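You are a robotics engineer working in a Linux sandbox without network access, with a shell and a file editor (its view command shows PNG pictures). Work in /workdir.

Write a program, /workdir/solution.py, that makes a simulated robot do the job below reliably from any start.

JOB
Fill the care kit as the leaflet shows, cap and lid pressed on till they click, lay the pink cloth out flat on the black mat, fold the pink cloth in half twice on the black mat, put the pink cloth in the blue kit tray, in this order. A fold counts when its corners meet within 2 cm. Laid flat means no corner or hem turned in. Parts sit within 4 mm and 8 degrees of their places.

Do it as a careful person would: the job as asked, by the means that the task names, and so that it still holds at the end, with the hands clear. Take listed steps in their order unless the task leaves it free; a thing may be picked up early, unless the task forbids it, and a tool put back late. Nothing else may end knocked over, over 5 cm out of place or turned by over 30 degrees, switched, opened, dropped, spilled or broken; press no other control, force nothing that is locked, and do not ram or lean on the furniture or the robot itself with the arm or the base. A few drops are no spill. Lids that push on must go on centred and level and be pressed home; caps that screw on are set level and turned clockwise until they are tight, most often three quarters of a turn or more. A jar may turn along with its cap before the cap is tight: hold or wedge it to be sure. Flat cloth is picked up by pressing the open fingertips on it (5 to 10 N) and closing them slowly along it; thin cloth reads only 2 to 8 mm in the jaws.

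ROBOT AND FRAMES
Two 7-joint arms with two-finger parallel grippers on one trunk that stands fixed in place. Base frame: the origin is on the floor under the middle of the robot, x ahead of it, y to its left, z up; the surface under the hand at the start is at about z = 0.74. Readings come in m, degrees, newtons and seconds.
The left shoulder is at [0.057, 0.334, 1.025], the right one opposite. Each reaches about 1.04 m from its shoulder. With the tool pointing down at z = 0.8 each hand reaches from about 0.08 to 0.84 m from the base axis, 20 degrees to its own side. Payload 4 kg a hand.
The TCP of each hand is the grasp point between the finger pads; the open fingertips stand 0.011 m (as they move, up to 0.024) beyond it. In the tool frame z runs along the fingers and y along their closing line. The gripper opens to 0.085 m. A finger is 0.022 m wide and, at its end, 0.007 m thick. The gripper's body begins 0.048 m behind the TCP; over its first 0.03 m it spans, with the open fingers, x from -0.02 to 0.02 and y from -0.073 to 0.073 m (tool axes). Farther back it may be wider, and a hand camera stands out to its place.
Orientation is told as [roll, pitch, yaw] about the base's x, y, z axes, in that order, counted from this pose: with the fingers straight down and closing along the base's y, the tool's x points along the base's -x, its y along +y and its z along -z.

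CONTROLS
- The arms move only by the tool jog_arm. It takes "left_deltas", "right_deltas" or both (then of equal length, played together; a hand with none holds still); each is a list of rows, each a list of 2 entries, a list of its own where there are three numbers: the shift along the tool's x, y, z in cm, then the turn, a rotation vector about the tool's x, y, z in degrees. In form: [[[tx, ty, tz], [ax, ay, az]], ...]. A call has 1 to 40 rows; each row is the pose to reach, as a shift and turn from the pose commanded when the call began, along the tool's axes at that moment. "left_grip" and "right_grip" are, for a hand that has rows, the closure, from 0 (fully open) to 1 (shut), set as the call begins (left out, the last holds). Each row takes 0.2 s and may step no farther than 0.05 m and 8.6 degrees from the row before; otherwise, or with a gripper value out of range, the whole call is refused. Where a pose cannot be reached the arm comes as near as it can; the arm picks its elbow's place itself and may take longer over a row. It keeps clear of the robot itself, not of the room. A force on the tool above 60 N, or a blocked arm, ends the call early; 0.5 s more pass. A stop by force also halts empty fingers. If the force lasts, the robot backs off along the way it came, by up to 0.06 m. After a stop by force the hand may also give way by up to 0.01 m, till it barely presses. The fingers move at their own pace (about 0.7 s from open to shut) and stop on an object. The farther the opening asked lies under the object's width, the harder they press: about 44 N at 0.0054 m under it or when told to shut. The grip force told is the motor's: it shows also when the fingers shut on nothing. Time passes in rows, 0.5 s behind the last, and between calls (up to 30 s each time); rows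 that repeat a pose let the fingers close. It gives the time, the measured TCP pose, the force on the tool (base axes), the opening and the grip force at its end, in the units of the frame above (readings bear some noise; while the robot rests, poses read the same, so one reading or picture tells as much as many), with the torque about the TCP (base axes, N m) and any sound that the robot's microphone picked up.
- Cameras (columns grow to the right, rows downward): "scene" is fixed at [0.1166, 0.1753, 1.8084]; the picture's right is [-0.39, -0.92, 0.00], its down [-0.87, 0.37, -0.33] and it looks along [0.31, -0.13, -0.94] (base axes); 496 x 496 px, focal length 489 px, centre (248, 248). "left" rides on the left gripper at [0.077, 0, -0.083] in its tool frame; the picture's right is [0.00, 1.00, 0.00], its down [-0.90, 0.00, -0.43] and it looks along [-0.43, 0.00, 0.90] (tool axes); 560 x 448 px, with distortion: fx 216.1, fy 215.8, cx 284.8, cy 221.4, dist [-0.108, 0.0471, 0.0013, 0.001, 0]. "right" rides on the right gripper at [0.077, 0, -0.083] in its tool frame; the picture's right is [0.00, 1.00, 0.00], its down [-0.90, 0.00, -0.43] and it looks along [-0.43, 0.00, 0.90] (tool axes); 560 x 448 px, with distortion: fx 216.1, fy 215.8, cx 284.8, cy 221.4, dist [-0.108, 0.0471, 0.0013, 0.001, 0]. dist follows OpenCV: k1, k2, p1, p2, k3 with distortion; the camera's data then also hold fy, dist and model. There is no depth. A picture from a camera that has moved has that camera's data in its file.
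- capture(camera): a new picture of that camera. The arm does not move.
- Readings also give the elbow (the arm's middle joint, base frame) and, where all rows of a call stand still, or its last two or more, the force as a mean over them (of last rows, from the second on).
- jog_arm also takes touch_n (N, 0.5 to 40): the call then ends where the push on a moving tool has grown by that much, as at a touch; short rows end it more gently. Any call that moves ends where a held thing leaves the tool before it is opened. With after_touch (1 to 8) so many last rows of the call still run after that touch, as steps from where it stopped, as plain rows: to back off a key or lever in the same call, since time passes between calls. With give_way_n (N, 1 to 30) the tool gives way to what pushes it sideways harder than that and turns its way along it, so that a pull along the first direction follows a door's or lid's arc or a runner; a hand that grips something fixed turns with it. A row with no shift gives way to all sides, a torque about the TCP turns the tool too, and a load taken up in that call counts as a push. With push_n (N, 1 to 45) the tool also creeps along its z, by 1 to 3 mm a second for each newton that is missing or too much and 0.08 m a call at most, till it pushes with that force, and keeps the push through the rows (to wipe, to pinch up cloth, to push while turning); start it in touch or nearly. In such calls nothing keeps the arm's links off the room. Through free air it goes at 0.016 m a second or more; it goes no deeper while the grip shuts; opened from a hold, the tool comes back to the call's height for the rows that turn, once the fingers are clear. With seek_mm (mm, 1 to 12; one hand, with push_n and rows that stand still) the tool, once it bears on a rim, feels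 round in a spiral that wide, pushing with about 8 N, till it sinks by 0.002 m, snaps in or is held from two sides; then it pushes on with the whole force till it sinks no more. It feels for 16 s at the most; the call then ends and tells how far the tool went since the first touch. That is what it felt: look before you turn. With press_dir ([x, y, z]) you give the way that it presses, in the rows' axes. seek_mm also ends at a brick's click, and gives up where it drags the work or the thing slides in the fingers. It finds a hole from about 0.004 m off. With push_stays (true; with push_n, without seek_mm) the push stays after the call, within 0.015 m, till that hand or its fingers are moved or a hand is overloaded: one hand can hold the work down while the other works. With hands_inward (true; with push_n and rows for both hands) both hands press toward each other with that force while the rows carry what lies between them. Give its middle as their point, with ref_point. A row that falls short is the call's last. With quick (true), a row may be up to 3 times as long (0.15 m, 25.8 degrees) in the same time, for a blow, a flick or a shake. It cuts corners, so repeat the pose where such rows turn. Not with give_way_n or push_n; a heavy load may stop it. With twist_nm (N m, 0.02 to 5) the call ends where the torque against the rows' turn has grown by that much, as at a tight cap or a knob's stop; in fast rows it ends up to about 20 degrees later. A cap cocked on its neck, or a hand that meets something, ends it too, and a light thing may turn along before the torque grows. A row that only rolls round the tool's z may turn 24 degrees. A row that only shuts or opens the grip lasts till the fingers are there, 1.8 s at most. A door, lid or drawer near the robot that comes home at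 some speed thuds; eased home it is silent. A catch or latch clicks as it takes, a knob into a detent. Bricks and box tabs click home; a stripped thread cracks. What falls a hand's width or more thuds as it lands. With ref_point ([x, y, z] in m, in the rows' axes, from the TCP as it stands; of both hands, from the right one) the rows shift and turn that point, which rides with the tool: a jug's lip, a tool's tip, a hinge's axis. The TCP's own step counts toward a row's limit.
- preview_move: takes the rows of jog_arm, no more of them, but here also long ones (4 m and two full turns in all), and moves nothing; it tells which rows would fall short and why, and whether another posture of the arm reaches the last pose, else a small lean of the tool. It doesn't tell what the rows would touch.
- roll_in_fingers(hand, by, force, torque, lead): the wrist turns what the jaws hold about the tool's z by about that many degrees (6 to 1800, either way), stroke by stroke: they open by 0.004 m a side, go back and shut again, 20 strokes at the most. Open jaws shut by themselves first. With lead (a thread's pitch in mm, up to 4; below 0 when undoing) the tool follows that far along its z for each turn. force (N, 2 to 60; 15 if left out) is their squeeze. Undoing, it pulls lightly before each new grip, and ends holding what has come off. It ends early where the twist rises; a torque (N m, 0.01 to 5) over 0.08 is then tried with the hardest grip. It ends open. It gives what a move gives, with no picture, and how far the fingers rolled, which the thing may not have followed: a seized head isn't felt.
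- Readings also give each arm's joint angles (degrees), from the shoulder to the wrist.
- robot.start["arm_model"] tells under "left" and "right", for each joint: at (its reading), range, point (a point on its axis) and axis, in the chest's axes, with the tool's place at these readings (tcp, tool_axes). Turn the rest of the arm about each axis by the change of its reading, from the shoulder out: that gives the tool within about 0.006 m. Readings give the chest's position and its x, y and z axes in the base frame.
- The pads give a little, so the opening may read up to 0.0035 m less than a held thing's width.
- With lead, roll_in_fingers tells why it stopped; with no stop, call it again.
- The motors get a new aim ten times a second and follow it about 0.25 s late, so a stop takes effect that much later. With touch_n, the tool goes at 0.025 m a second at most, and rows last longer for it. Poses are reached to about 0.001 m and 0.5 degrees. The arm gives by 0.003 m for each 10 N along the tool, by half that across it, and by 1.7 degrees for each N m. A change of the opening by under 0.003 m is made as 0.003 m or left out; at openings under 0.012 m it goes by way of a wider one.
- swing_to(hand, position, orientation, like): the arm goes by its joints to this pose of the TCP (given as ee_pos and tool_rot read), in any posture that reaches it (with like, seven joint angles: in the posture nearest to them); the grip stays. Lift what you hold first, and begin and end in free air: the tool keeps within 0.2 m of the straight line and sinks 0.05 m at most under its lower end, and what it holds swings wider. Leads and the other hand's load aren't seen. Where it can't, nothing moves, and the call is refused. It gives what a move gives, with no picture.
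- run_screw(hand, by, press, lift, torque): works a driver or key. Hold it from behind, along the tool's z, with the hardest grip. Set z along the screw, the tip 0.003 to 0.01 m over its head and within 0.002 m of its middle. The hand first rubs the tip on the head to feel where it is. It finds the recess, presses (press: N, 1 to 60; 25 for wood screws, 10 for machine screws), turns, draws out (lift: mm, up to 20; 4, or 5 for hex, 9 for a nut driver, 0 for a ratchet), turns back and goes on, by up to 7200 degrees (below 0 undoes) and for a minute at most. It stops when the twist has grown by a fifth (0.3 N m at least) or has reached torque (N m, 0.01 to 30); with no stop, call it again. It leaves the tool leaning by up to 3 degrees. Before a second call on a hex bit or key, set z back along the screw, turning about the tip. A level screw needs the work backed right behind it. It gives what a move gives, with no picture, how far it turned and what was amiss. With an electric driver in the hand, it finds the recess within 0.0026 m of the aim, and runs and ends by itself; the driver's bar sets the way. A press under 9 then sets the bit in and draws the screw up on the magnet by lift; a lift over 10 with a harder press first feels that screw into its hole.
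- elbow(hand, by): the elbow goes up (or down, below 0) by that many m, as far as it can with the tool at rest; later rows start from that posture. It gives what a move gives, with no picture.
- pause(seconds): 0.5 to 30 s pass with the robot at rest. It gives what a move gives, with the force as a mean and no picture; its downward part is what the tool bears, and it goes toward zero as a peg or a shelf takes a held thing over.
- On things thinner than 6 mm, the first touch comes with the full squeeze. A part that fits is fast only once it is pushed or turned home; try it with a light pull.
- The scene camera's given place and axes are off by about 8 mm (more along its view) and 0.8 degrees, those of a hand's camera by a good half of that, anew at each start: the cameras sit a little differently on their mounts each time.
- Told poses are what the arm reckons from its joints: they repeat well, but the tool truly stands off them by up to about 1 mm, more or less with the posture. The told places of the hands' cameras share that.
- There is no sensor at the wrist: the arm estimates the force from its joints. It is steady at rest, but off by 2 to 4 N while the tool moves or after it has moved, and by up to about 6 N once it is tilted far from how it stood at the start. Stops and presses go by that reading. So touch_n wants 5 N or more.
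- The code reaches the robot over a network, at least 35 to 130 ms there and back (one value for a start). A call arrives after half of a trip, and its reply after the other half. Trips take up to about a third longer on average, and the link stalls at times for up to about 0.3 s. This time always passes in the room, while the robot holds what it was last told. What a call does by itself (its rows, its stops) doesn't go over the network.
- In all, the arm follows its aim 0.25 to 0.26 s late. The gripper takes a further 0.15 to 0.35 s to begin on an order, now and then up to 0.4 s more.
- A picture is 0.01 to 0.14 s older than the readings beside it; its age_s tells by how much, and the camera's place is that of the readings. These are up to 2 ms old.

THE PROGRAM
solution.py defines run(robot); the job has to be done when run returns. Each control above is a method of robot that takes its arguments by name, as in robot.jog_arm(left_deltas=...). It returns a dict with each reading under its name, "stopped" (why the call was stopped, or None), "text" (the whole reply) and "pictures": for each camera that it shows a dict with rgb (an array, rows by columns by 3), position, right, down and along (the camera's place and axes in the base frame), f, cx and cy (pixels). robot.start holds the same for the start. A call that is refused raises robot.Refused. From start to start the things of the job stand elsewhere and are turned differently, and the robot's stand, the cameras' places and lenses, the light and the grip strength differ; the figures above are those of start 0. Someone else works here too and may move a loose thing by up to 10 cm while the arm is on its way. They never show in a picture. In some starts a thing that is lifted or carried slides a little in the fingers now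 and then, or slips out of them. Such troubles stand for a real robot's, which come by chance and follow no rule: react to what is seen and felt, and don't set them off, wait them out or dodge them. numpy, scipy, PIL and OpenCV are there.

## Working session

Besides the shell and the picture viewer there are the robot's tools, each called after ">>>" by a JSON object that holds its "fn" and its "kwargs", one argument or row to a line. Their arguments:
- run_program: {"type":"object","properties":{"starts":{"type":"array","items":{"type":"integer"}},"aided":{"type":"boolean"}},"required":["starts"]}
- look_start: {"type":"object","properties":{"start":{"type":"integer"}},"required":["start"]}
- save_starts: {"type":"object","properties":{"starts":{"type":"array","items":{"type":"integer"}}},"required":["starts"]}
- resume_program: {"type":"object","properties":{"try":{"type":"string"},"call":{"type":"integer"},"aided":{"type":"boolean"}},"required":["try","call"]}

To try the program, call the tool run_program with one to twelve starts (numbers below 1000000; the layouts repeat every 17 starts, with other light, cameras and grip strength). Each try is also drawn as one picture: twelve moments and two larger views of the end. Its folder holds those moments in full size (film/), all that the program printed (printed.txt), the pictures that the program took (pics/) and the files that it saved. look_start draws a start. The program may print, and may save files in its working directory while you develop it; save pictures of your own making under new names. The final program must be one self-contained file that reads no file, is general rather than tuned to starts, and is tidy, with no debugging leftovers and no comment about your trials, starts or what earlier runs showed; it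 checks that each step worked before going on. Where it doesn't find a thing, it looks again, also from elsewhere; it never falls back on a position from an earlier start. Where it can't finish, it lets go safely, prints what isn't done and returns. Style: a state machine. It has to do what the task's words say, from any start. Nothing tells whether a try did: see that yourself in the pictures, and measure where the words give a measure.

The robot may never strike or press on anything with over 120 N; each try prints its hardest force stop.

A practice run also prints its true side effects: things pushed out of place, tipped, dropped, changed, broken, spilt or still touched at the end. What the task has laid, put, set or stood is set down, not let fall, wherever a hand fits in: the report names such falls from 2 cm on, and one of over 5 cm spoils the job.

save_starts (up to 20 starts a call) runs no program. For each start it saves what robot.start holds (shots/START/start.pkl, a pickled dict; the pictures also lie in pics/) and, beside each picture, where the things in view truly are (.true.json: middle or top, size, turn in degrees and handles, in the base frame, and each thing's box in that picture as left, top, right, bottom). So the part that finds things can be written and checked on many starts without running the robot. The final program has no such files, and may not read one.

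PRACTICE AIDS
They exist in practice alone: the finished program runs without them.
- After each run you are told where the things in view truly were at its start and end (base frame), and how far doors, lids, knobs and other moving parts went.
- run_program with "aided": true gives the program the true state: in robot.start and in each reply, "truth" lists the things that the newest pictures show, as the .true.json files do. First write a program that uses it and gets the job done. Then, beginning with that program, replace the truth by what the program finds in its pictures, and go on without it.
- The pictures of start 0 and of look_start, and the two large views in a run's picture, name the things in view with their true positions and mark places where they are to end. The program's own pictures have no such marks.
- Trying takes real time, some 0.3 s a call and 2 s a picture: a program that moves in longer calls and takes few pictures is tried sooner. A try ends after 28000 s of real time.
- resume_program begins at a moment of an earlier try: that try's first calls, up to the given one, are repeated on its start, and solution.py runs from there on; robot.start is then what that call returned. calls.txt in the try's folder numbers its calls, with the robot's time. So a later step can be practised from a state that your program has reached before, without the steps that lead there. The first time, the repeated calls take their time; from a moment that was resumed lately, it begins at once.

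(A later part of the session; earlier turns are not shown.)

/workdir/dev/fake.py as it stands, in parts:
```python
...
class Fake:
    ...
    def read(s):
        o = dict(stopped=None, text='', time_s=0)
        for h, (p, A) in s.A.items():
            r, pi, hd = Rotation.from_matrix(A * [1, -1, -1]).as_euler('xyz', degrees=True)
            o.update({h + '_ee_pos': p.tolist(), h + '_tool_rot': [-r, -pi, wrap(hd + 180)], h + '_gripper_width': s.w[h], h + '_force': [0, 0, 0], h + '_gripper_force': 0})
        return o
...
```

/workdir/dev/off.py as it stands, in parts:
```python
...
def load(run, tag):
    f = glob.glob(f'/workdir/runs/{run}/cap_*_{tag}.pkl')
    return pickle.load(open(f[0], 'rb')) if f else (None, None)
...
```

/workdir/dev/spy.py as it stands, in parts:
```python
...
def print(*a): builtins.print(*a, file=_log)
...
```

```bash
cd /workdir; cat dev/spy.py dev/e32.py dev/nokit.py dev/mk.sh dev/st.sh dev/seg.sh dev/rows.py
```

```text
# ---- development wrapper
import builtins, time as _time, pickle as _pickle
CAP = 1e9
_log = open('log.txt', 'a', buffering=1)
def print(*a): builtins.print(*a, file=_log)
_NAMES = dict(tin='silver polish tin', blower='red dust blower', mist='blue mist bottle', lid='purple tin lid', cap='orange pump cap', brush='yellow port brush', swab='green swab tube', dropper='brown dropper bottle', tray='blue kit tray', cloth='pink cloth', mat='black mat')
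def _r(v, k=1000, n=1): return (np.asarray(v, float) * k).round(n).tolist()
def _i(v): return np.rint(np.asarray(v, float) * 1000).astype(int).tolist()
class Spy:
    def __init__(s, r):
        s.r = r; s.start = r.start; s.Refused = r.Refused; s.n = 0; s.truth = {}; s.t0 = _time.time(); s.take(r.start); s.last = r.start; s.job = None; s.story = []; s.state = ''; s.dbg = None
    def take(s, out):
        s.truth.update({t['name']: t for t in out.get('truth', [])})
    def T(s, n): return s.truth.get(_NAMES[n])
    def C(s): return np.array(s.T('cloth')['own_corners']) if s.T('cloth') else None
    def __getattr__(s, name):
        def call(**kw):
            out = getattr(s.r, name)(**kw); s.n += 1; s.take(out)
            if name != 'capture': s.last = out
            notes = ' '.join(l for l in out['text'].split('\n') if not l.startswith(('left_', 'right_', 'time_s', 'chest', 'left joints', 'right joints', 'truth')))
            if name == 'capture':
                h = kw['camera']; print(f'  #{s.n} capture {h}')
                if h == 'scene': return out
                cv2.imwrite(f'shot_{s.n:03d}.png', out['pictures'][h]['rgb'][..., ::-1]) if isinstance(s.job, ClothJob) else 0; q = s.job.hands.measured(h); _pickle.dump((out['pictures'][h], (q.point, *q.angles), s.job.hands.opening(h), s.job.hands.mounts.get(h), out.get('truth')), open(f'cap_{s.n:03d}.pkl', 'wb'))
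            else:
                hs = [h for h in ('left', 'right') if h + '_deltas' in kw or kw.get('hand') == h]
                opts = {k: (round(float(v), 2) if isinstance(v, float) else v) for k, v in kw.items() if not k.endswith('deltas') and k not in ('press_dir', 'position', 'orientation', 'like')}
                print(f'  #{s.n} t={out["time_s"]}', opts, *[f"{h[0]} {_r(out[h+'_ee_pos'])} {out[h+'_tool_rot']} F={out[h+'_force']} w={out[h+'_gripper_width']*1000:.1f}/{out[h+'_gripper_force']}" for h in hs], notes[:260])
                if getattr(s.job, 'held', None) and s.T(s.job.held[0]): t = s.T(s.job.held[0]); print('      inhand', s.job.held[0], _r(np.array(t['centre']) - out['right_ee_pos'], n=0), t['tilt'])
                if isinstance(s.job, ClothJob) and s.job.mat and s.T('cloth'): print('      cloth', _i(s.C() - s.job.mat.origin), s.T('cloth').get('lies_open'))
            return out
        return call
def _trace(cls, name, show=None):
    f = getattr(cls, name)
    def g(self, *a, **k):
        if show is None:
            SPY.job = self; SPY.state = name; print(f'STATE {name} t={SPY.last.get("time_s")} wall={_time.time()-SPY.t0:.0f}')
            if SPY.last.get('time_s', 0) > CAP and name in ('inspect', 'survey', 'pick'): raise GiveUp('CAP')
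        out = f(self, *a, **k)
        if show: print('   ', name, show(self, out, *a))
        return out
    g.__name__ = name
    setattr(cls, name, g)
def _tracef(name, show):
    f = globals()[name]
    def g(*a, **k):
        out = f(*a, **k); print('   ', name, show(out, *a)); return out
    globals()[name] = g
def _err(n, p):
    t = SPY.T(n)
    return f'{n} {_r(p)}' + (f' err {_r((np.array(p) - t["centre"])[:2])} z {t["foot_top_z"]} tilt {t["tilt"]}' if t else '')
_PN = {id(p): n for n, p in PARTS.items()}
_HELP = {'find_mat', 'empty_pockets', 'standing', 'short_of_goal', 'holds', 'let_go_', 'look_at_cloth'}
for _c in (KitJob, ClothJob):
    for _n in [n for n, f in vars(_c).items() if hasattr(f, '__code__') and n not in _HELP and f.__code__.co_argcount == 1 and not f.__code__.co_flags & 4]: _trace(_c, _n)
_trace(KitJob, 'measure', lambda s, o, n, *a: None if o is None else _err(n, o))
_trace(KitJob, 'picking_pose', lambda s, o, n: (n, o.angles.round()))
_trace(Part, 'spot', lambda s, o, *a: (_err(_PN[id(s)], o[0]), round(float(o[1]), 2)))
_tracef('align', lambda o, *a: (_r(o[0].origin[:2]), round(o[0].turn, 2), None if o[1] is None else _r(o[1]), round(float(o[2]), 2)))
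_tracef('centre_of_rings', lambda o, v, g, *a: (_r(o), 'moved', _r((o - g)[:2])))

def _px(p): return tuple(int(round(x)) for x in ((SPY.dbg[1][1] + .27 - p[1]) * 1000, (SPY.dbg[1][0] + .27 - p[0]) * 1000))
def _save(): cv2.imwrite(SPY.dbg[2], SPY.dbg[0])
def _note(text):
    SPY.story.append(text); print('  NOTE', text)
    if SPY.dbg: SPY.dbg[3] += 1; cv2.putText(SPY.dbg[0], text, (4, 540 - 24 * SPY.dbg[3]), 0, .8, (0, 255, 255), 2, cv2.LINE_AA); _save()
def _drawn(o, view, middle, room, z=TABLE):
    shape, whole = o
    if shape is None or not whole: return None
    cells = at(middle, z) + grid(0.27, 0.001)[::-1]
    im = np.ascontiguousarray(square(np.stack([view.sample(view.rgb[..., k], cells) for k in (2, 1, 0)], -1)).astype(np.uint8))
    im[square((room.gap(cells) > 0) & (room.gap(cells) < .006))] = (0, 0, 200)
    SPY.dbg = [im, middle, f'dbg_{SPY.n:03d}.png', 0]
    for t in shape.tips:
        c = (0, 255, 0) if t.flaw < 2 else (0, 160, 255)
        cv2.circle(im, _px(t.point), 5, c, 1, cv2.LINE_AA); cv2.putText(im, f'{t.flaw:.1f}', np.add(_px(t.point), (7, -5)).tolist(), 0, .6, c, 1, cv2.LINE_AA)
    C = SPY.C()
    if C is not None:
        for k, c in enumerate(C):
            cv2.drawMarker(im, _px(c), (255, 255, 0), cv2.MARKER_TILTED_CROSS, 7); cv2.putText(im, f'c{k}' + (f':{(c[2]-TABLE)*1000:.0f}' if c[2] > TABLE + .0075 else ''), np.add(_px(c), (5, 18)).tolist(), 0, .6, (255, 255, 0), 1, cv2.LINE_AA)
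    _note(f'{shape.area / SIDE ** 2 * 100:.0f}'); print('    open', SPY.T('cloth') and SPY.T('cloth').get('lies_open'))
    folds = getattr(SPY.job, 'folds', 0)
    if C is not None and folds == 1:
        o = np.argsort(-C[:, 1]); L, R = (sorted(k, key=lambda i: -SPY.flat[i, 0]) for k in (o[:2], o[2:]))
        _note('T-B' + ''.join(str(_i((C[k[1]] - C[k[0]])[:2])).replace(' ', '') for k in (L, R)))
    elif C is not None and folds == 2: _note(f'all{_i(norm(C[:, None] - C).max())}'); _note(''.join(str(_i((C[k] - C[np.argmax(SPY.flat @ [1, -1, 0])])[:2])).replace(' ', '') for k in np.argsort(-SPY.flat @ [2, -1, 0])[1:]))
    elif C is not None: SPY.flat = C
    return round(shape.area, 4), [(_i(t.point[:2] - room.mat.origin[:2]), round(t.angle), round(float(t.flaw), 1)) for t in shape.tips]
_tracef('cloth_shape', _drawn)
_tracef('hem_shift', lambda o, *a: o and _r(o))
def _slid(s, o, way):
    cv2.arrowedLine(SPY.dbg[0], _px(way[0].tip), _px(way[-1].tip), (0, 0, 255), 2, cv2.LINE_AA, tipLength=.1); _save(); SPY.story.append({'smooth': 'S', 'draw_out': 'D', 'centre': 'C', 'iron': 'I'}.get(SPY.state, '?'))
    return [(_i(q.tip - s.mat.origin), q.angles.round().tolist()) for q in way]
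_trace(ClothMoves, 'slide', _slid)
def _pinched(s, o, holds):
    out = []
    for h, hold in holds.items():
        p = hold.pose.point + hold.pose.axes[:, 2] * tip_length(hold.grip.opening); y = hold.pose.axes[:, 1] * hold.grip.opening / 2
        cv2.line(SPY.dbg[0], _px(p - y), _px(p + y), (255, 0, 0) if s.holding(h) else (0, 0, 255), 2, cv2.LINE_AA); cv2.putText(SPY.dbg[0], h[0], np.add(_px(p), (6, 0)).tolist(), 0, .6, (255, 0, 0), 1, cv2.LINE_AA)
        out.append((h, hold.pose.angles.round().tolist(), round(hold.turn), s.hands.opening(h)))
    _save(); SPY.story.append('P' + '/'.join(f'{s.hands.opening(h) * 1000:.1f}' for h in holds))
    return out
_trace(ClothMoves, 'gather', _pinched)
_trace(Shape, 'lies_in', lambda s, o, v: o or _note('MOVED'))
_trace(Shape, 'is_flat', lambda s, o, sl: (o, _i(s.lack), s.whole.turn))
_trace(Shape, 'is_rectangle', lambda s, o, w, l: (o, _i(sorted(cv2.minAreaRect(s.outline[:, :2].astype(np.float32))[1])), round(s.area / w / l, 2)))
def _trailed(s, o, *a):
    SPY.story.append('J' + '/'.join(f'{v * 1000:.1f}' for v in o.values())); return o
_trace(ClothMoves, 'trail', _trailed)
_run = run
def run(robot):
    global SPY
    SPY = Spy(robot)
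    try: _run(SPY)
    finally: print('STORY', ' '.join(SPY.story))
    pass
CAP = 270
VAR = {}
WAYS = dict(low=[(.21, .085), (.06, .085), (.025, .04), (0, .011)], hang=[(.24, .16), (.165, .165), (.15, .125), (.095, .07), (.025, .025), (0, .011)])
def shot(job, tag, hand='left'):
    v = job.hands.look(hand); cv2.imwrite(f'x_{SPY.n:03d}_{tag}.png', v.rgb[..., ::-1].astype(np.uint8)); return v
def variant(name='counter'):
    f = '/workdir/dev/' + name; n = int(open(f).read()); open(f, 'w').write(str(n + 1)); return n
_inspect0 = ClothJob.inspect
def _inspect(self):
    global CAP
    folds = self.folds
    if folds: CAP = 480
    state = _inspect0(self)
    if folds == 1 and not VAR:
        n = variant(); VAR.update(out=(.0035, .0055)[n % 2], depth=(0, .001)[n // 2 % 2]); SPY.story.append(f"o{VAR['out']*1000}d{VAR['depth']*1000}")
    if folds and not self.folds: _note('REJECTED'); return self.fold_twice if folds == 1 else None
    return state
ClothJob.inspect = _inspect
_hs = hem_shift
def hem_shift(view, points, outward):
    cv2.imwrite(f'x_{SPY.n:03d}_pulled.png', view.rgb[..., ::-1].astype(np.uint8)); o = _hs(view, points, outward); SPY.story.append('h-' if o is None else f'h{o * 1000:.1f}'); return o
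_bd = Hands.bear_down
def _bear(self, paths, opening=None):
    _bd(self, paths, opening)
    if SPY.state == 'fold_twice' and 'right' in paths and (round(opening * 1000) in (24,) or len(paths['right']) == 6): shot(SPY.job, f'w{opening * 1000:.0f}', 'right')
Hands.bear_down = _bear
_carry = ClothMoves.carry
def _carried(self, stations, step):
    _carry(self, stations, step)
    if SPY.state == 'fold_twice' and len(stations) == 1: shot(self, 'lifted', 'right')
ClothMoves.carry = _carried
_play = Hands.play
def _played(self, paths, opening=None, **k):
    if SPY.state == 'stow' and opening == 0.027: shot(SPY.job, 'flap', 'right')
    if SPY.state == 'stow' and opening == 0.03: shot(SPY.job, 'tray', 'right'); SPY.story.append(f'T{self.opening("right") * 1000:.1f}')
    o = _play(self, paths, opening, **k)
    if SPY.state == 'stow' and opening == 0.0: shot(SPY.job, 'held', 'right'); SPY.story.append(f'F{self.opening("right") * 1000:.1f}')
    return o
Hands.play = _played


def _run(robot):
    hands = Hands(robot); kit = SPY.job = KitJob(hands)
    kit.begin(); kit.calibrate()
    for n in KIT_ORDER: kit.seated[n] = kit.tray.local(kit.seat_of(n))
    try: ClothJob(hands, kit.tray, kit.standing()).run()
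    except GiveUp as reason: print('Not done:', reason)
#!/bin/bash
# mk.sh [extra dev files]: build solution.py with the development wrapper
cd /workdir; cat src/*.py dev/spy.py "$@" > solution.py; python3 -m py_compile solution.py
#!/bin/bash
cd /workdir; date +%T; for d in $(ls -d runs/$1* | sort -V); do echo $(basename $d) $(grep -h -E 'STORY|Not done|Interrupted' $d/log.txt | cut -c1-${2:-260}); done
#!/bin/bash
# seg.sh RUNDIR FROM TO [width]: log between two patterns, one line a call
sed -n "/$2/,/$3/p" /workdir/runs/$1/log.txt | sed -E 's/F=\[[^]]*\]//g; s/\{[^}]*\}//; s/\.[0-9]([],])/\1/g' | paste -sd' ' | sed 's/  #/\n#/g' | sed -E 's/ +/ /g; s/, /,/g' | cut -c1-${4:-200}
"""rows.py RUN cols size [starts] [first]: one row of top views for each start"""
import sys,glob,re,cv2,numpy as np
no,cols,size=sys.argv[1],int(sys.argv[2]),int(sys.argv[3]); first=int(sys.argv[5]) if len(sys.argv)>5 else 0
ds=sorted(glob.glob(f'/workdir/runs/{no}*'),key=lambda d:int(re.findall(r'\d+',d)[-1]))
if len(sys.argv)>4 and sys.argv[4]!='all': ds=[d for d in ds if re.findall(r'\d+',d)[-1] in sys.argv[4].split(',')]
L=[]
for d in ds:
    fs=sorted(glob.glob(d+'/dbg_*.png'),key=lambda f:int(re.findall(r'\d+',f)[-1]))[first:][:cols]
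    row=[cv2.resize(cv2.imread(f),(size,size),interpolation=cv2.INTER_AREA) for f in fs]
    while len(row)<cols: row.append(np.zeros((size,size,3),np.uint8))
    row=np.hstack(row); cv2.putText(row,'s'+re.findall(r'\d+',d)[-1],(4,14),0,.5,(0,255,255),1,cv2.LINE_AA); L.append(row)
cv2.imwrite('/workdir/v/m.png',np.vstack(L))
```

```bash
cd /workdir; dev/st.sh 081 420; python3 - <<'E'
import pickle,glob
f=sorted(glob.glob('/workdir/runs/081*/cap_*.pkl'))[-1]
t=pickle.load(open(f,'rb'))[4]
print([x for x in t if 'cloth' in x['name']])
E
```

```text
07:58:12
081_start18 STORY 30 D 65 S 90 S 92 S 97 S 97 S 97 I 98 P1.9/2.4 J1.9/2.4 49 T-B[-3,1][0,-2] o5.5d0 h-0.1 h-0.1 P1.9/3.2 J1.9/3.2 24 all12 [-3,2][5,-7][9,1] F12.7 T2.7 23 all14 [-3,2][5,-9][2,-7]
081_start19 Not done: CAP STORY 32 D 76 S 90 S 96 S S 96 I 96 C 96 C 96 C 98 C 98 C 98 C 98 C
081_start21 STORY 29 D 61 S 83 S 91 S 97 C 95 S 98 P2.3/2.3 J2.3/2.3 49 T-B[-1,1][2,2] o3.5d0 h-0.7 h-1.3 P1.6/3.2 J2.0/2.9 24 all16 [-11,2][0,-10][-6,-1] F1.6 T1.6 26 all16 [-9,1][1,-12][-10,-12]
081_start23 STORY 32 D 65 S 79 S 84 S 97 C C 99 P2.3/2.0 J2.3/2.0 49 T-B[-2,0][3,2] o3.5d1.0 h0.6 h-0.3 P2.0/3.6 J2.0/4.3 24 all19 [8,3][15,-12][13,1] F2.0 T2.0 25 all19 [5,2][15,-12][3,-13]
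081_start24 STORY 31 D 77 S S 97 S S 97 C 97 C 98 P2.5/1.9 J2.5/1.9 50 T-B[-2,-1][-1,-6] o3.5d0 h0.0 h0.3 P1.9/2.8 J1.9/2.5 25 all50 [-5,2][7,-9][42,-15] F1.9 T1.9 25 all27 [-7,0][5,-14][-9,-25]
081_start25 STORY 26 D 72 S 94 S 98 S 98 S 98 I 99 P2.5/2.5 J2.5/2.5 50 T-B[-2,0][6,7] o5.5d1.0 h-1.2 h-1.3 P2.0/3.2 J2.0/2.7 24 all39 [0,2][22,-30][3,0] F4.5 T1.5 16 all13 [-2,1][8,-7][-1,-4]
081_start27 STORY 25 D 78 S S 94 S 98 P2.0/2.0 J2.0/2.0 50 T-B[-1,6][-3,3] o3.5d0 h-1.2 h-1.1 P1.6/1.6 J1.6/1.6 31 all149 [28,26][-105,-34][-93,-25] REJECTED
081_start28 STORY 25 D 74 S 87 S 89 S 94 S 95 S 95 I 98 C 98 P2.4/2.4 J2.4/2.4 49 T-B[-3,0][-1,-3] o5.5d1.0 h0.0 h-4.3 h0.3 P2.0/4.1 J2.0/4.4 24 all19 [7,6][17,-8][7,5] F2.0 T2.0 25 all20 [5,4][16,-10][-2,-15]
081_start29 STORY 31 D 69 S 90 S 92 S 92 S 99 C 99 C 99 P2.4/1.9 J2.4/1.9 50 T-B[-1,0][-2,0] o3.5d1.0 h-0.7 h-1.0 P1.9/2.7 J1.9/2.7 25 all14 [-4,0][-3,-12][7,-2] F4.1 T1.6 25 all14 [-5,-1][-3,-13][-6,-13]
081_start30 Not done: CAP STORY 30 D D 51 D 64 S 76 S 76 S 76 C 80 S S 97 C 98 C
081_start32 Not done: CAP STORY 32 D 32 D 32 D 32 D 32 D 32 D 32 D 32 D
081_start33 STORY 28 D 51 D 67 S 97 C 98 P2.4/2.4 J2.4/2.4 49 T-B[-2,-1][0,0] o5.5d0 h-0.3 h-4.5 h-3.7 h-1.8 P3.6/0.0 43 T-B[2,5][2,2] REJECTED h-3.9 h0.9 P4.3/3.6 J4.3/4.3 26 all51 [-34,-38][-13,-33][-24,-19] REJECTED
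[{'name': 'pink cloth', 'centre': [0.436, 0.014, 0.745], 'corners': [[0.362, 0.083, 0.741], [0.367, -0.057, 0.749], [0.504, -0.053, 0.759], [0.519, 0.079, 0.741]], 'top_z': 0.767, 'own_corners': [[0.386, 0.102, 0.741], [0.352, 0.064, 0.741], [0.362, 0.083, 0.741], [0.373, 0.069, 0.741]], 'lies_open': 0.28}]
```

```bash
cd /workdir; cat dev/xs.py dev/last.py; ls runs/081_start24 | tr '\n' ' '; python3 dev/xs.py 081 4 0.8 "" lifted 2>&1 | tail -2
```

```text
"""xs.py RUN cols scale [crop] [pattern]: montage of the x_*.png pictures"""
import sys, glob, os, cv2, numpy as np
runs, cols, sc = sys.argv[1].split(','), int(sys.argv[2]), float(sys.argv[3])
crop = eval(sys.argv[4]) if len(sys.argv) > 4 else None
pats = sys.argv[5].split(',') if len(sys.argv) > 5 else ['']
L = []
for r in runs:
  for d in sorted(glob.glob(f'/workdir/runs/{r}*'), key=lambda d: int(d.split('start')[-1])):
    for f in sorted(f for p in pats for f in glob.glob(f'{d}/x_*{p}*.png')):
        im = cv2.imread(f)
        if crop: im = im[crop[1]:crop[3], crop[0]:crop[2]]
        im = cv2.resize(im, None, fx=sc, fy=sc, interpolation=cv2.INTER_AREA if sc < 1 else cv2.INTER_CUBIC)
        cv2.putText(im, d.split('/')[-1].replace('_start', 's') + ' ' + os.path.basename(f)[2:-4], (4, 14), 0, 0.5, (0, 255, 255), 1, cv2.LINE_AA); L.append(im)
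while len(L) % cols: L.append(np.zeros_like(L[0]))
cv2.imwrite('/workdir/v/m.png', np.vstack([np.hstack(L[i:i + cols]) for i in range(0, len(L), cols)]))
"""last.py RUN count size [starts]: the last top views of each start, one column a start"""
import sys,glob,re,cv2,numpy as np
no,n,size=sys.argv[1],int(sys.argv[2]),int(sys.argv[3])
ds=sorted(glob.glob(f'/workdir/runs/{no}*'),key=lambda d:int(re.findall(r'\d+',d)[-1]))
if len(sys.argv)>4: ds=[d for d in ds if re.findall(r'\d+',d)[-1] in sys.argv[4].split(',')]
L=[]
for d in ds:
    fs=sorted(glob.glob(d+'/dbg_*.png'),key=lambda f:int(re.findall(r'\d+',f)[-1]))[-n:]
    col=[cv2.resize(cv2.imread(f),(size,size),interpolation=cv2.INTER_AREA) for f in fs]
    while len(col)<n: col.append(np.zeros((size,size,3),np.uint8))
    col=np.vstack(col); cv2.putText(col,'s'+re.findall(r'\d+',d)[-1],(4,14),0,.5,(0,255,255),1,cv2.LINE_AA); L.append(col)
cv2.imwrite('/workdir/v/m.png',np.hstack(L))
calls.txt cap_005.pkl cap_007.pkl cap_009.pkl cap_011.pkl cap_013.pkl cap_016.pkl cap_018.pkl cap_020.pkl cap_022.pkl cap_024.pkl cap_026.pkl cap_028.pkl cap_030.pkl cap_032.pkl cap_040.pkl cap_047.pkl cap_049.pkl cap_051.pkl cap_053.pkl cap_055.pkl cap_057.pkl cap_064.pkl cap_071.pkl cap_073.pkl cap_075.pkl cap_077.pkl cap_079.pkl cap_081.pkl cap_088.pkl cap_095.pkl cap_102.pkl cap_105.pkl cap_124.pkl cap_127.pkl cap_128.pkl cap_133.pkl cap_135.pkl cap_143.pkl cap_149.pkl cap_157.pkl cap_160.pkl cap_162.pkl cap_167.pkl cap_169.pkl cap_175.pkl dbg_032.png dbg_040.png dbg_064.png dbg_088.png dbg_095.png dbg_102.png dbg_124.png dbg_157.png dbg_175.png film film.png log.txt pics printed.txt shot_016.png shot_018.png shot_020.png shot_022.png shot_024.png shot_026.png shot_028.png shot_030.png shot_032.png shot_040.png shot_047.png shot_049.png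 shot_051.png shot_053.png shot_055.png shot_057.png shot_064.png shot_071.png shot_073.png shot_075.png shot_077.png shot_079.png shot_081.png shot_088.png shot_095.png shot_102.png shot_105.png shot_124.png shot_127.png shot_128.png shot_133.png shot_135.png shot_143.png shot_149.png shot_157.png shot_160.png shot_162.png shot_167.png shot_169.png shot_175.png solution.py x_128_pulled.png x_133_pulled.png x_135_w47.png x_143_w24.png x_149_lifted.png x_162_flap.png x_167_held.png x_169_tray.png     
SyntaxError: invalid syntax
```

```bash
cd /workdir; python3 dev/xs.py 081 4 0.8 None lifted; cp v/m.png v/a.png
cat > dev/fin.py <<'E'
"""fin.py RUN cols size: crops of the last top views (after fold 2, after stow) for each start that got there"""
import sys,glob,re,cv2,numpy as np
no,cols,size=sys.argv[1],int(sys.argv[2]),int(sys.argv[3]); back=[int(k) for k in sys.argv[4].split(',')] if len(sys.argv)>4 else [-2]
L=[]
for d in sorted(glob.glob(f'/workdir/runs/{no}*'),key=lambda d:int(re.findall(r'\d+',d)[-1])):
    if ' all' not in open(d+'/log.txt').read(): continue
    fs=sorted(glob.glob(d+'/dbg_*.png'),key=lambda f:int(re.findall(r'\d+',f)[-1]))
    for k in back:
        im=cv2.imread(fs[k]); m=(im[...,2].astype(int)-im[...,1]>25)&(im[...,0]>80)
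        ys,xs=np.nonzero(cv2.morphologyEx(m.astype(np.uint8),cv2.MORPH_OPEN,np.ones((9,9)))); cy,cx=[int(np.clip(np.median(v),110,430)) for v in (ys,xs)]
        im=cv2.resize(im[cy-110:cy+110,cx-110:cx+110],(size,size),interpolation=cv2.INTER_CUBIC)
        cv2.putText(im,'s'+re.findall(r'\d+',d)[-1],(4,14),0,.5,(0,255,255),1,cv2.LINE_AA); L.append(im)
while len(L)%cols: L.append(np.zeros_like(L[0]))
cv2.imwrite('/workdir/v/m.png',np.vstack([np.hstack(L[i:i+cols]) for i in range(0,len(L),cols)]))
E
python3 dev/fin.py 081 5 360
```

```text
(no output)
```

View /workdir/v/a.png

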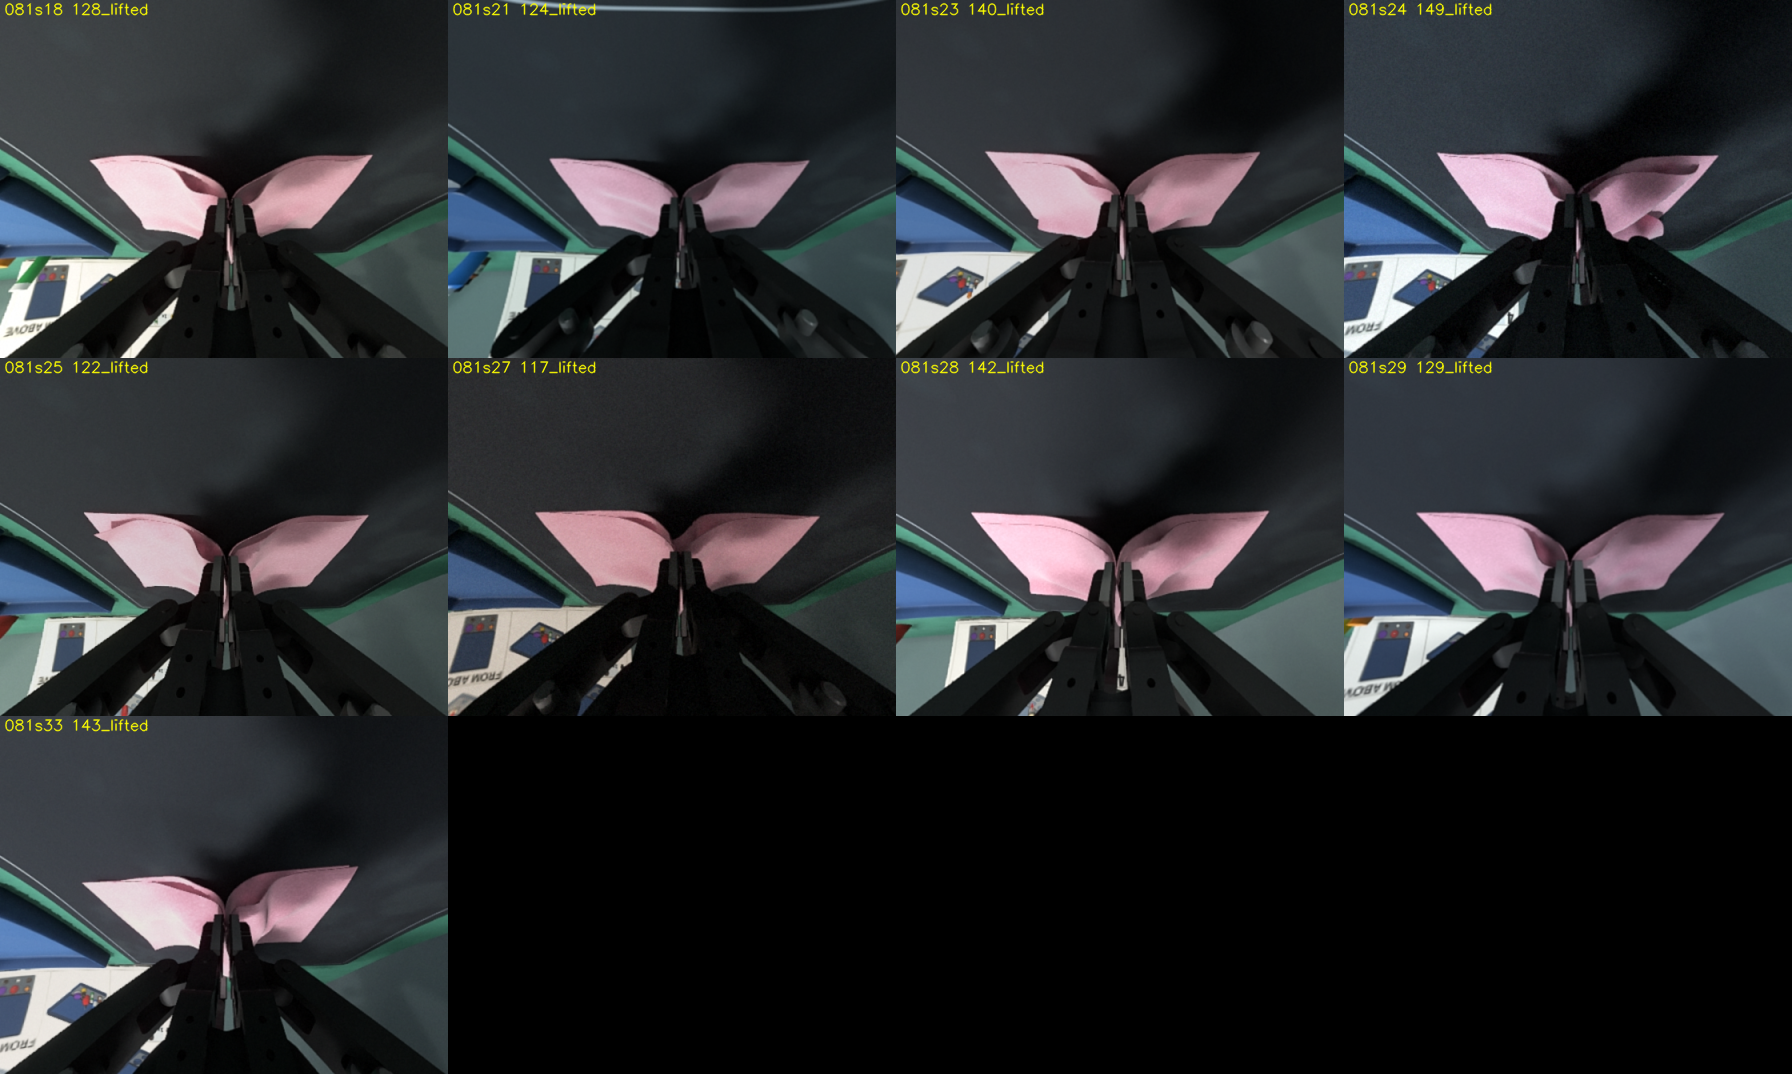

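View /workdir/v/m.png

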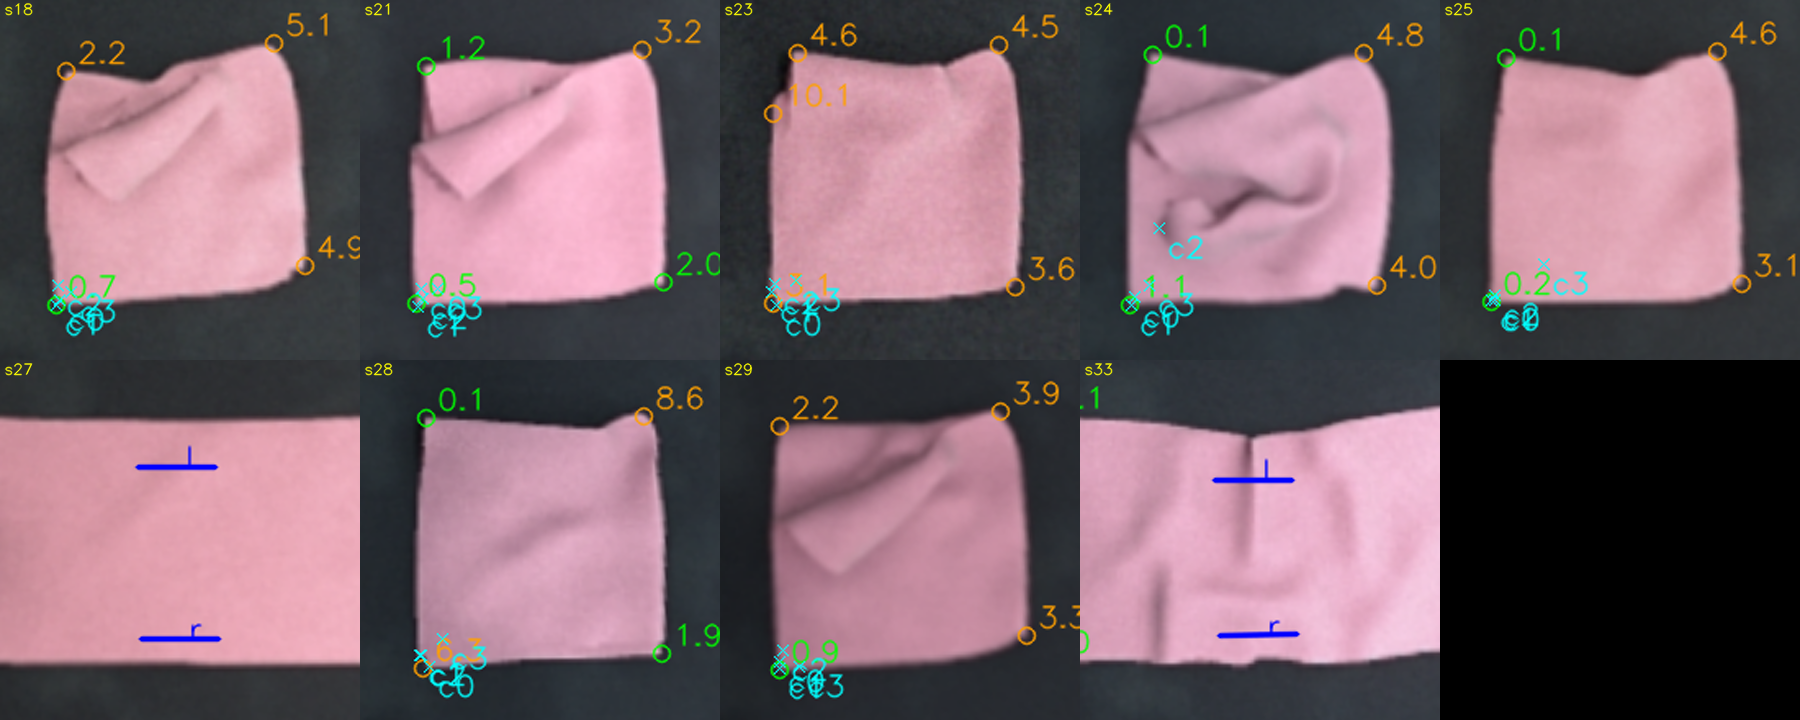

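```bash
cd /workdir; cat dev/p5.py; ls runs | tail -75 | tr '\n' ' '; diff <(sed -n '/def fold_twice/,/putting it/p' dev/src_ctx11a/61_clothjob.py) <(sed -n '/def fold_twice/,/putting it/p' src/61_clothjob.py) | head -60; cat dev/res.py
```

```text
T0 = np.array([0, 0, tip_length(0)])
def nudge(job, p, by, hand='left'):
    H = job.hands; q = lambda p, z: tipat(hand, p, z, 0)
    job.come_down(hand, q(p, .003), 0.0)
    H.bear_down({hand: [q(p, .005), q(p, .001), q(p, -.001), q(p, -.001)]})
    H.bear_down(H.paths({hand: [q(p + by, -.001), q(p + by, -.001), q(p + by, .008)]}, .004)); H.move(**{hand: q(p + by, .04)})
def hold_at(spot, heading, pitch, grip=MIDDLE): return Hold(fingertips_on(at(spot, TABLE), heading, pitch, 0, grip.opening), towards(heading + 90), grip)
def trail2(job, onward, end, wipe=0.025, drag=0.035, top=0.165, low=0.006, film=True, turn=0.0, slack=0.0):
    H = job.hands; poses = dict(H.pose); mid = at(np.mean([q.tip for q in poses.values()], 0), TABLE)
    def st(p, z, t=turn): return {h: replace(q, heading=q.heading + t).holding(T0, at(p + spin(t) @ (q.tip - mid) * (1 - slack), TABLE + z)) for h, q in poses.items()}
    job.carry([st(mid, .04, 0)], .012); say(job, f'lifted jaws {[H.opening(h) for h in poses]} F {H.reading["left_force"]}'); film and shot(job, 'lift', 'right')
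    begin = end - onward * (0.133 + drag)
    job.carry([st(mid, top, 0), st(begin - onward * .02, top)], .02); say(job, 'hanging'); film and shot(job, 'hang', 'right')
    job.carry([st(begin, .128), st(begin + onward * .07, .07), st(end - onward * .025, .02), st(end, low)], .015); say(job, 'down'); film and shot(job, 'down', 'right')
    H.play({h: [H.pose[h]] * 2 for h in poses}, RELEASE)
    job.carry([st(end + onward * wipe, low)], .008); job.carry([st(end + onward * wipe, .06)], .015)
    now = H.pose['right']; H.move(right=[now.shifted([-.03, -.08, .08]), REST['right']])
def fold2b(job, geo, band=.003, pitch=25, far_pitch=0, inside=.014, grip=MIDDLE, **kw):
    H = job.hands; nr, fr, fl, nl, along, far = geo; hd = bearing(far)
    edge = job.shape.hem(-far, (nr + nl) / 2); spine = job.shape.hem(far, (fr + fl) / 2)
    holds = {'left': hold_at(spine - far * inside, hd, far_pitch, grip), 'right': hold_at(edge + far * (band + .011 * math.cos(math.radians(pitch))), hd, pitch, grip)}
    print('SAY edge', _i(edge - job.mat.origin), 'spine', _i(spine - job.mat.origin))
    job.pinch(holds); say(job, f'pinched {[H.opening(h) for h in holds]}'); close_up(job, 'shut', 'right'); close_up(job, 'shutl', 'left')
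    trail2(job, -along, at((edge + spine) / 2, TABLE) - along * .075, **kw); result(job)
066_start16 067_start16 068_start16 069_start16 070_start16 071_start16 072_start1 072_start11 072_start12 072_start2 072_start3 072_start5 072_start6 072_start8 073_start0 073_start1 073_start3 073_start4 074_start1 074_start11 074_start12 074_start2 074_start3 074_start5 074_start6 074_start8 075_start0 075_start1 075_start11 075_start12 075_start2 075_start3 075_start4 075_start5 075_start6 075_start8 076_start12 077_start12 078_start12 079_start0 079_start1 079_start10 079_start13 079_start14 079_start15 079_start16 079_start2 079_start3 079_start4 079_start7 079_start9 080_start1 080_start10 080_start12 080_start13 080_start15 080_start16 080_start2 080_start4 080_start6 080_start7 080_start8 080_start9 081_start18 081_start19 081_start21 081_start23 081_start24 081_start25 081_start27 081_start28 081_start29 081_start30 081_start32 081_start33 2,3c2,3
<         """Lifts the strip by its middle line too. Fingertips only draw the layer that they stand on, so the left hand
<         slides the upper layer back a little, and the right one leans and stands on the hem that this lays bare."""
---
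>         """Lifts the strip by its middle line too. Fingertips only draw the layer that they stand on, so the right hand
>         slides the upper hem back a little, then leans and stands on the lower one."""
8,11c8,19
<         holds = {'left': astride(spine - back * 0.028, bearing(back), 0),
<                  'right': astride(hem + back * 0.011, bearing(back) + 180, -11)}
<         if not self.approach(holds):
<             self.let_go(*holds)
---
> 
>         def hem_now():
>             shift = hem_shift(self.hands.look('right'), hem + np.linspace(-0.016, 0.016, 11)[:, None] * along, -back)
>             return hem - back * (shift or 0)
> 
>         def right(pitch, level=TABLE):
>             return astride(edge, back, bearing(back) + 180, pitch, level)
> 
>         edge = hem - back * VAR['out']
>         self.hands.move(left=tips_at(self.mat.world([0.1, 0.2, 0.22]), 0))
>         if not self.approach({'right': right(2)}):
>             self.let_go('right')
13,14c21,24
<         left = self.land({'left': holds['left']})['left']
<         start, shift, band = self.hands.measured('left').point, 0.0, 0.0
---
>         hem = hem_now()
>         edge = hem - back * VAR['out']
>         level = self.land({'right': right(2)})['right'].level
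>         self.bear_down({'right': right(2, level)}, RIDGE.opening, [VAR['depth']])
16,22c26,34
<             if band < 0.0055:
<                 left = replace(left, pose=left.pose.shifted(back * 1.6 * (0.0065 - band)))
<                 self.bear_down({'left': left}, RIDGE.opening, [0.004] * 3)
<                 shift = hem_shift(self.hands.look('right'), hem + np.linspace(-0.025, 0.025, 11)[:, None] * along, -back) or shift
<                 band = (self.hands.measured('left').point - start) @ back + shift
<         right = replace(holds['right'], pose=holds['right'].pose.shifted(-back * shift))
<         holds = {'left': left, **self.land({'right': right})}
---
>             if (edge - hem) @ back < 0.002:
>                 edge = hem + back * 0.0035
>                 self.bear_down({'right': right(2, level)}, RIDGE.opening, [VAR['depth']] * 3)
>                 hem = hem_now()
>         level -= 0.0012
>         self.rock('right', [right(pitch, level) for pitch in np.linspace(2, -25, 5)], RIDGE.opening)
>         left = astride(spine - back * 0.017, -back, bearing(back), -4)
>         self.hover('left', left.pose, RIDGE.opening)
>         holds = {**self.land({'left': left}), 'right': right(-25, level)}
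25c37
<             self.trail(self.mat.world([0.01, -0.125, 0]), self.mat.way(-90), 0.0)
---
>             self.trail(self.mat.world([0.0, -0.125, 0]), self.mat.way(-90), 0.0)


# ---- set-up for resumed experiments (aided): given mat and mounts, no obstacles
import re as _re
def setup(robot, log):
    """log: the log of the try that is resumed; mat, tray and mounts are read from it."""
    rows = [eval(l.split('align', 1)[1]) for l in open(log) if l.strip().startswith('align')]
    rows = [r for r in rows if r[2]]
    (tray, tturn, rmount, _), (mat, mturn, lmount, _) = rows[0], rows[-1]
    robot.start = robot.pause(seconds=0.5)
    hands = Hands(robot); kit = KitJob(hands)
    hands.mounts = {'left': np.array(lmount) / 1000, 'right': np.array(rmount) / 1000}
    kit.tray = Place(at(np.array(tray) / 1000, TABLE), tturn)
    for n in KIT_ORDER: kit.seated[n] = kit.tray.local(kit.seat_of(n))
    job = SPY.job = ClothJob(hands, kit.tray, kit.standing())
    job.mat = Place(at(np.array(mat) / 1000, TABLE), mturn)
    job.room = Room(job.mat, [], job.tray, job.standing)
    job.room.gaps = np.maximum(job.mat.origin[0] + 0.2 - square(job.mat.origin + grid(0.6, Room.STEP))[..., 0], 0)
    SPY.flat = np.array([[1, 1, 0], [1, -1, 0], [-1, -1, 0], [-1, 1, 0]])
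    return job
def variant():
    f = '/workdir/dev/counter'; n = int(open(f).read()); open(f, 'w').write(str(n + 1)); return n
def shot(job, tag, hand='left'):
    v = job.hands.look(hand); cv2.imwrite(f'x_{SPY.n:03d}_{tag}.png', v.rgb[..., ::-1].astype(np.uint8)); return v
def say(job, tag):
    print('SAY', tag, _i(SPY.C() - job.mat.origin), 'jaws', [_r(job.hands.opening(h)) for h in ('left', 'right')])
```

```bash
cd /workdir; python3 dev/fin.py 080 5 300; dev/st.sh 080 330 | cut -c1-400; dev/seg.sh 081_start21 "STATE fold_twice" "STATE stow" 220
```

```text
08:01:47
080_start1 STORY 29 D 76 S 89 S 94 S 97 P2.1/2.1 J2.1/2.1 47 T-B[-48,59][-2,-15] LEAN h-0.3 h-8.3 h-7.3 h-8.2 P1.7/2.3 J1.7/2.3 30 all171 [109,30][-38,-36][-56,-13] REJECTED
080_start2 STORY 32 D 74 S 89 S 93 S 96 S 96 S 96 I 96 P2.1/2.1 J2.1/2.1 49 T-B[0,3][-1,0] FLAT h-1.6 h-2.0 h0.1 P2.1/1.6 J2.1/1.6 25 all18 [-4,-1][-8,-16][-12,-9] hang F2.1 T2.1 30 all140 [-4,-1][-1,-133][-78,-58]
080_start4 STORY 28 D 53 D 70 S 96 S 98 P2.4/2.4 J2.4/2.4 50 T-B[-2,3][-1,-3] FLAT h-1.1 h-5.0 h-2.9 h-2.3 P2.0/2.0 J2.0/2.0 30 all121 [13,69][-91,19][-99,23] REJECTED
080_start6 STORY 32 D 80 S 96 S 96 S 97 I 96 P1.9/1.9 J1.9/1.9 49 T-B[-5,-4][16,-4] FLAT h1.6 h-0.5 P1.9/0.8 46 T-B[-3,-9][22,-5] h0.2 h-0.1 P1.9/1.5 J1.9/1.5 29 all134 [71,34][-9,-16][-58,-3] REJECTED
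080_start7 STORY 31 D 76 S 91 S 94 S 94 S 94 I 98 C 96 P2.1/2.1 J2.1/2.1 49 T-B[0,6][-5,7] LEAN h-0.3 h-1.6 h0.1 P1.5/4.4 J1.5/4.7 24 all12 [7,4][9,-8][10,3] low F4.0 T2.1 25 all14 [4,4][12,-7][4,-2]
080_start8 STORY 26 D 69 S 92 S 93 S 95 S 97 S 96 S 98 C 98 S 98 P2.4/2.4 J2.4/2.4 49 T-B[-1,0][8,9] LEAN h-0.3 h-5.5 h-4.3 h-3.5 P2.0/0.0 45 T-B[2,9][9,15] h-0.1 h2.4 P2.0/3.2 J2.0/3.6 22 all26 [-1,-5][23,-7][7,13] low F1.6 T1.6 26 all26 [-3,-17][2,-25][-7,-25]
080_start9 Not done: CAP STORY 33 D 33 D 60 S 60 S 63 S 79 S S 86 S 84 S 91 S
080_start10 STORY 26 D 79 S S 95 S 99 P2.0/2.5 J2.0/2.5 50 T-B[1,2][-3,2] FLAT h-1.4 h-3.0 h0.1 P2.0/2.0 J2.0/2.0 31 all151 [39,65][-99,12][-104,15] REJECTED
080_start12 STORY 31 D 63 S 85 S 92 S 92 S 92 I 97 C 95 S 94 I 98 P2.3/2.1 J2.3/2.1 49 T-B[-1,4][-2,4] FLAT h-0.8 h-5.3 h0.9 P1.7/2.3 J2.1/2.3 24 all12 [-4,1][8,-2][-2,1] hang F1.7 T1.7 23 all48 [4,6][-3,-28][-29,-29]
080_start13 STORY 30 D 58 D 78 S 87 S S 99 P2.3/2.3 J2.3/2.3 50 T-B[-2,8][-3,3] LEAN h-0.9 h-0.8 P2.1/2.9 J2.1/3.9 25 all15 [5,-1][14,-5][7,3] low F2.3 T2.3 24 all16 [5,-3][16,1][3,-1]
080_start15 STORY 32 D 54 D 80 S 92 S 96 S 98 P2.4/2.1 J2.4/2.1 49 T-B[-2,-1][-4,-3] FLAT h-1.1 h-4.4 h-1.4 P2.1/3.5 J2.4/3.5 23 all37 [-4,5][-7,-32][-5,4] low F2.1 T2.1 6 all42 [-2,3][-13,-33][-23,-33]
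080_start16 STORY 28 D 63 S 96 S 96 S 96 C 96 P2.1/2.4 J2.1/2.4 49 T-B[-2,-7][1,-7] FLAT h-1.8 h-4.9 h-3.4 h-0.2 P2.1/2.8 J2.1/2.4 24 all39 [2,3][19,-32][10,1] hang F1.8 T1.8 30 all105 [2,0][-2,-100][-71,-67]
STATE fold_twice t=211.8 wall=393 
#100 t=215.2 l [532,380,984] [-0,-0,-180] w=85.1/0.1 cloth [[-79,-179,1],[-80,117,1],[-81,118,2],[-77,-177,2]] 0.52 
#101 t=220.9 r [361,150,831] [0,2,-0] w=47.2/0.1 cloth [[-79,-179,1],[-80,117,1],[-81,118,2],[-77,-177,2]] 0.52 
#102 capture right lies_in True 
#103 capture right hem_shift -0.7 
#104 t=222.7 r [359,149,778] [0,2,-0] w=47.2/0.0 cloth [[-79,-179,1],[-80,117,1],[-81,118,2],[-77,-177,2]] 0.52 
#105 t=224.2 r [359,150,763] [0,1,0] w=48.1/2.1 cloth [[-79,-179,1],[-80,117,1],[-81,118,1],[-77,-177,2]] 0.52 
#106 t=225.5 r [360,150,764] [-0,1,0] w=46.1/0.3 cloth [[-80,-177,1],[-80,117,1],[-81,118,2],[-79,-174,2]] 0.51 
#107 t=226.6 r [366,150,764] [-0,1,0] w=46.4/0.1 cloth [[-80,-176,1],[-80,117,1],[-81,116,1],[-78,-174,2]] 0.51 
#108 capture right hem_shift -1.3 
#109 t=228.6 r [356,150,764] [-0,-24,0] w=46.4/0.8 cloth [[-80,-176,1],[-79,117,1],[-81,116,1],[-78,-173,2]] 0.51 
#110 capture right 
#111 t=231.4 l [475,150,833] [0,-4,-179] w=47.2/0.0 cloth [[-80,-176,1],[-79,117,1],[-81,116,1],[-78,-173,2]] 0.51 
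#112 t=232.6 l [472,150,778] [0,-4,-179] w=47.2/0.1 cloth [[-80,-176,1],[-80,117,1],[-81,116,1],[-78,-173,2]] 0.51 
#113 t=234.1 l [472,150,763] [-0,-3,179] w=47.5/1.8 cloth [[-80,-176,1],[-79,117,1],[-81,116,1],[-78,-173,2]] 0.51 
#114 t=235.5 l [472,149,765] [0,-3,-180] w=38.3/1.7 r [355,151,765] [0,-25,0] w=40.3/0.8 cloth [[-80,-176,1],[-79,116,1],[-79,114,2],[-76,-172,2]] 0.51 
#115 t=237.2 l [473,149,765] [0,-3,-179] w=35.3/3.3 r [355,152,765] [0,-25,0] w=36.0/2.8 cloth [[-81,-172,1],[-81,110,1],[-81,109,2],[-78,-165,2]] 0.49 
#116 t=238.9 l [473,150,766] [0,-3,-179] w=28.8/1.9 r [355,152,766] [0,-25,0] w=27.2/2.0 cloth [[-81,-171,1],[-80,110,1],[-78,109,2],[-78,-163,2]] 0.49 
#117 t=240.3 l [473,149,766] [-0,-3,179] w=21.2/2.6 r [355,149,766] [0,-25,0] w=22.0/1.6 cloth [[-81,-170,1],[-79,107,1],[-77,106,2],[-76,-163,2]] 0.48 
#118 capture right 
#119 t=242.2 l [474,150,766] [0,-3,179] w=16.0/2.7 r [355,150,767] [0,-25,0] w=16.0/0.8 cloth [[-83,-164,1],[-80,105,1],[-78,103,2],[-78,-156,2]] 0.46 
#120 t=243.8 l [474,150,766] [0,-3,180] w=10.8/1.8 r [355,152,767] [0,-25,0] w=10.4/1.5 cloth [[-83,-162,1],[-79,104,1],[-76,102,2],[-79,-154,2]] 0.46 
#121 t=245.0 l [473,149,766] [0,-3,-180] w=1.6/34.2 r [355,150,767] [0,-25,0] w=3.2/7.8 cloth [[-84,-160,1],[-82,98,1],[-77,98,2],[-79,-152,2]] 0.44 
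#122 t=245.9 l [472,150,768] [-0,-3,-180] w=1.6/33.8 r [354,149,769] [-0,-25,0] w=3.2/7.1 cloth [[-84,-160,1],[-82,98,1],[-78,98,2],[-79,-152,2]] 0.45 gather [('left',[-0,-4,0],0,0.0016),('right',[180,-25,0],0,0.0032)] 
#123 t=247.3 l [471,150,804] [-0,-3,-180] w=1.6/33.8 r [355,149,802] [-0,-25,0] w=3.2/7.0 cloth [[-84,-154,1],[-85,89,1],[-83,87,2],[-79,-145,2]] 0.42 
#124 capture right 
#125 t=251.7 l [487,270,929] [0,-4,-180] w=1.6/34.1 r [369,270,926] [-0,-25,0] w=3.2/7.2 cloth [[-67,77,29],[-70,91,30],[-64,114,40],[-59,57,46]] 0.12 
#126 t=256.7 l [487,55,771] [0,-3,180] w=2.0/33.4 r [369,55,769] [-0,-25,0] w=2.9/34.1 cloth [[-59,4,1],[-70,5,1],[-66,0,3],[-60,-5,1]] 0.23 
#127 t=258.1 l [487,55,770] [0,-3,180] w=29.5/0.1 r [370,55,767] [-0,-25,-0] w=29.5/0.1 cloth [[-60,5,1],[-71,7,1],[-66,4,2],[-60,-5,1]] 0.24 
#128 t=259.1 l [487,55,770] [0,-3,180] w=29.5/0.1 r [370,55,767] [-0,-25,-0] w=29.5/0.0 cloth [[-60,5,1],[-71,7,1],[-66,4,2],[-60,-5,1]] 0.24 
#129 t=260.6 l [488,55,825] [0,-4,-180] w=30.1/0.1 r [370,55,823] [-0,-25,-0] w=29.5/0.1 cloth [[-60,5,1],[-71,7,1],[-66,4,3],[-60,-5,1]] 0.25 
#130 t=266.8 r [400,-400,1050] [-0,20,-159] w=29.5/0.2 cloth [[-60,5,1],[-71,7,1],[-66,4,3],[-60,-5,1]] 0.25 trail STATE inspect t=266.8 wall=605 
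#131 t=269.5 l [368,181,1067] [-0,8,179] w=85.1/0.1 cloth [[-60,5,1],[-71,7,1],[-66,4,3],[-60,-5,1]] 0.25 
#132 capture left NOTE 24 open 0.25 NOTE all16 NOTE [-11,2][0,-10][-6,-1] cloth_shape (0.0216,[([-56,-143],106,2.0),([86,-130],92,3.2),([76,2],98,1.2),([-69,8],95,0.5)]) is_rectangle (True,[150,156],1.01) STATE stow t=26
```

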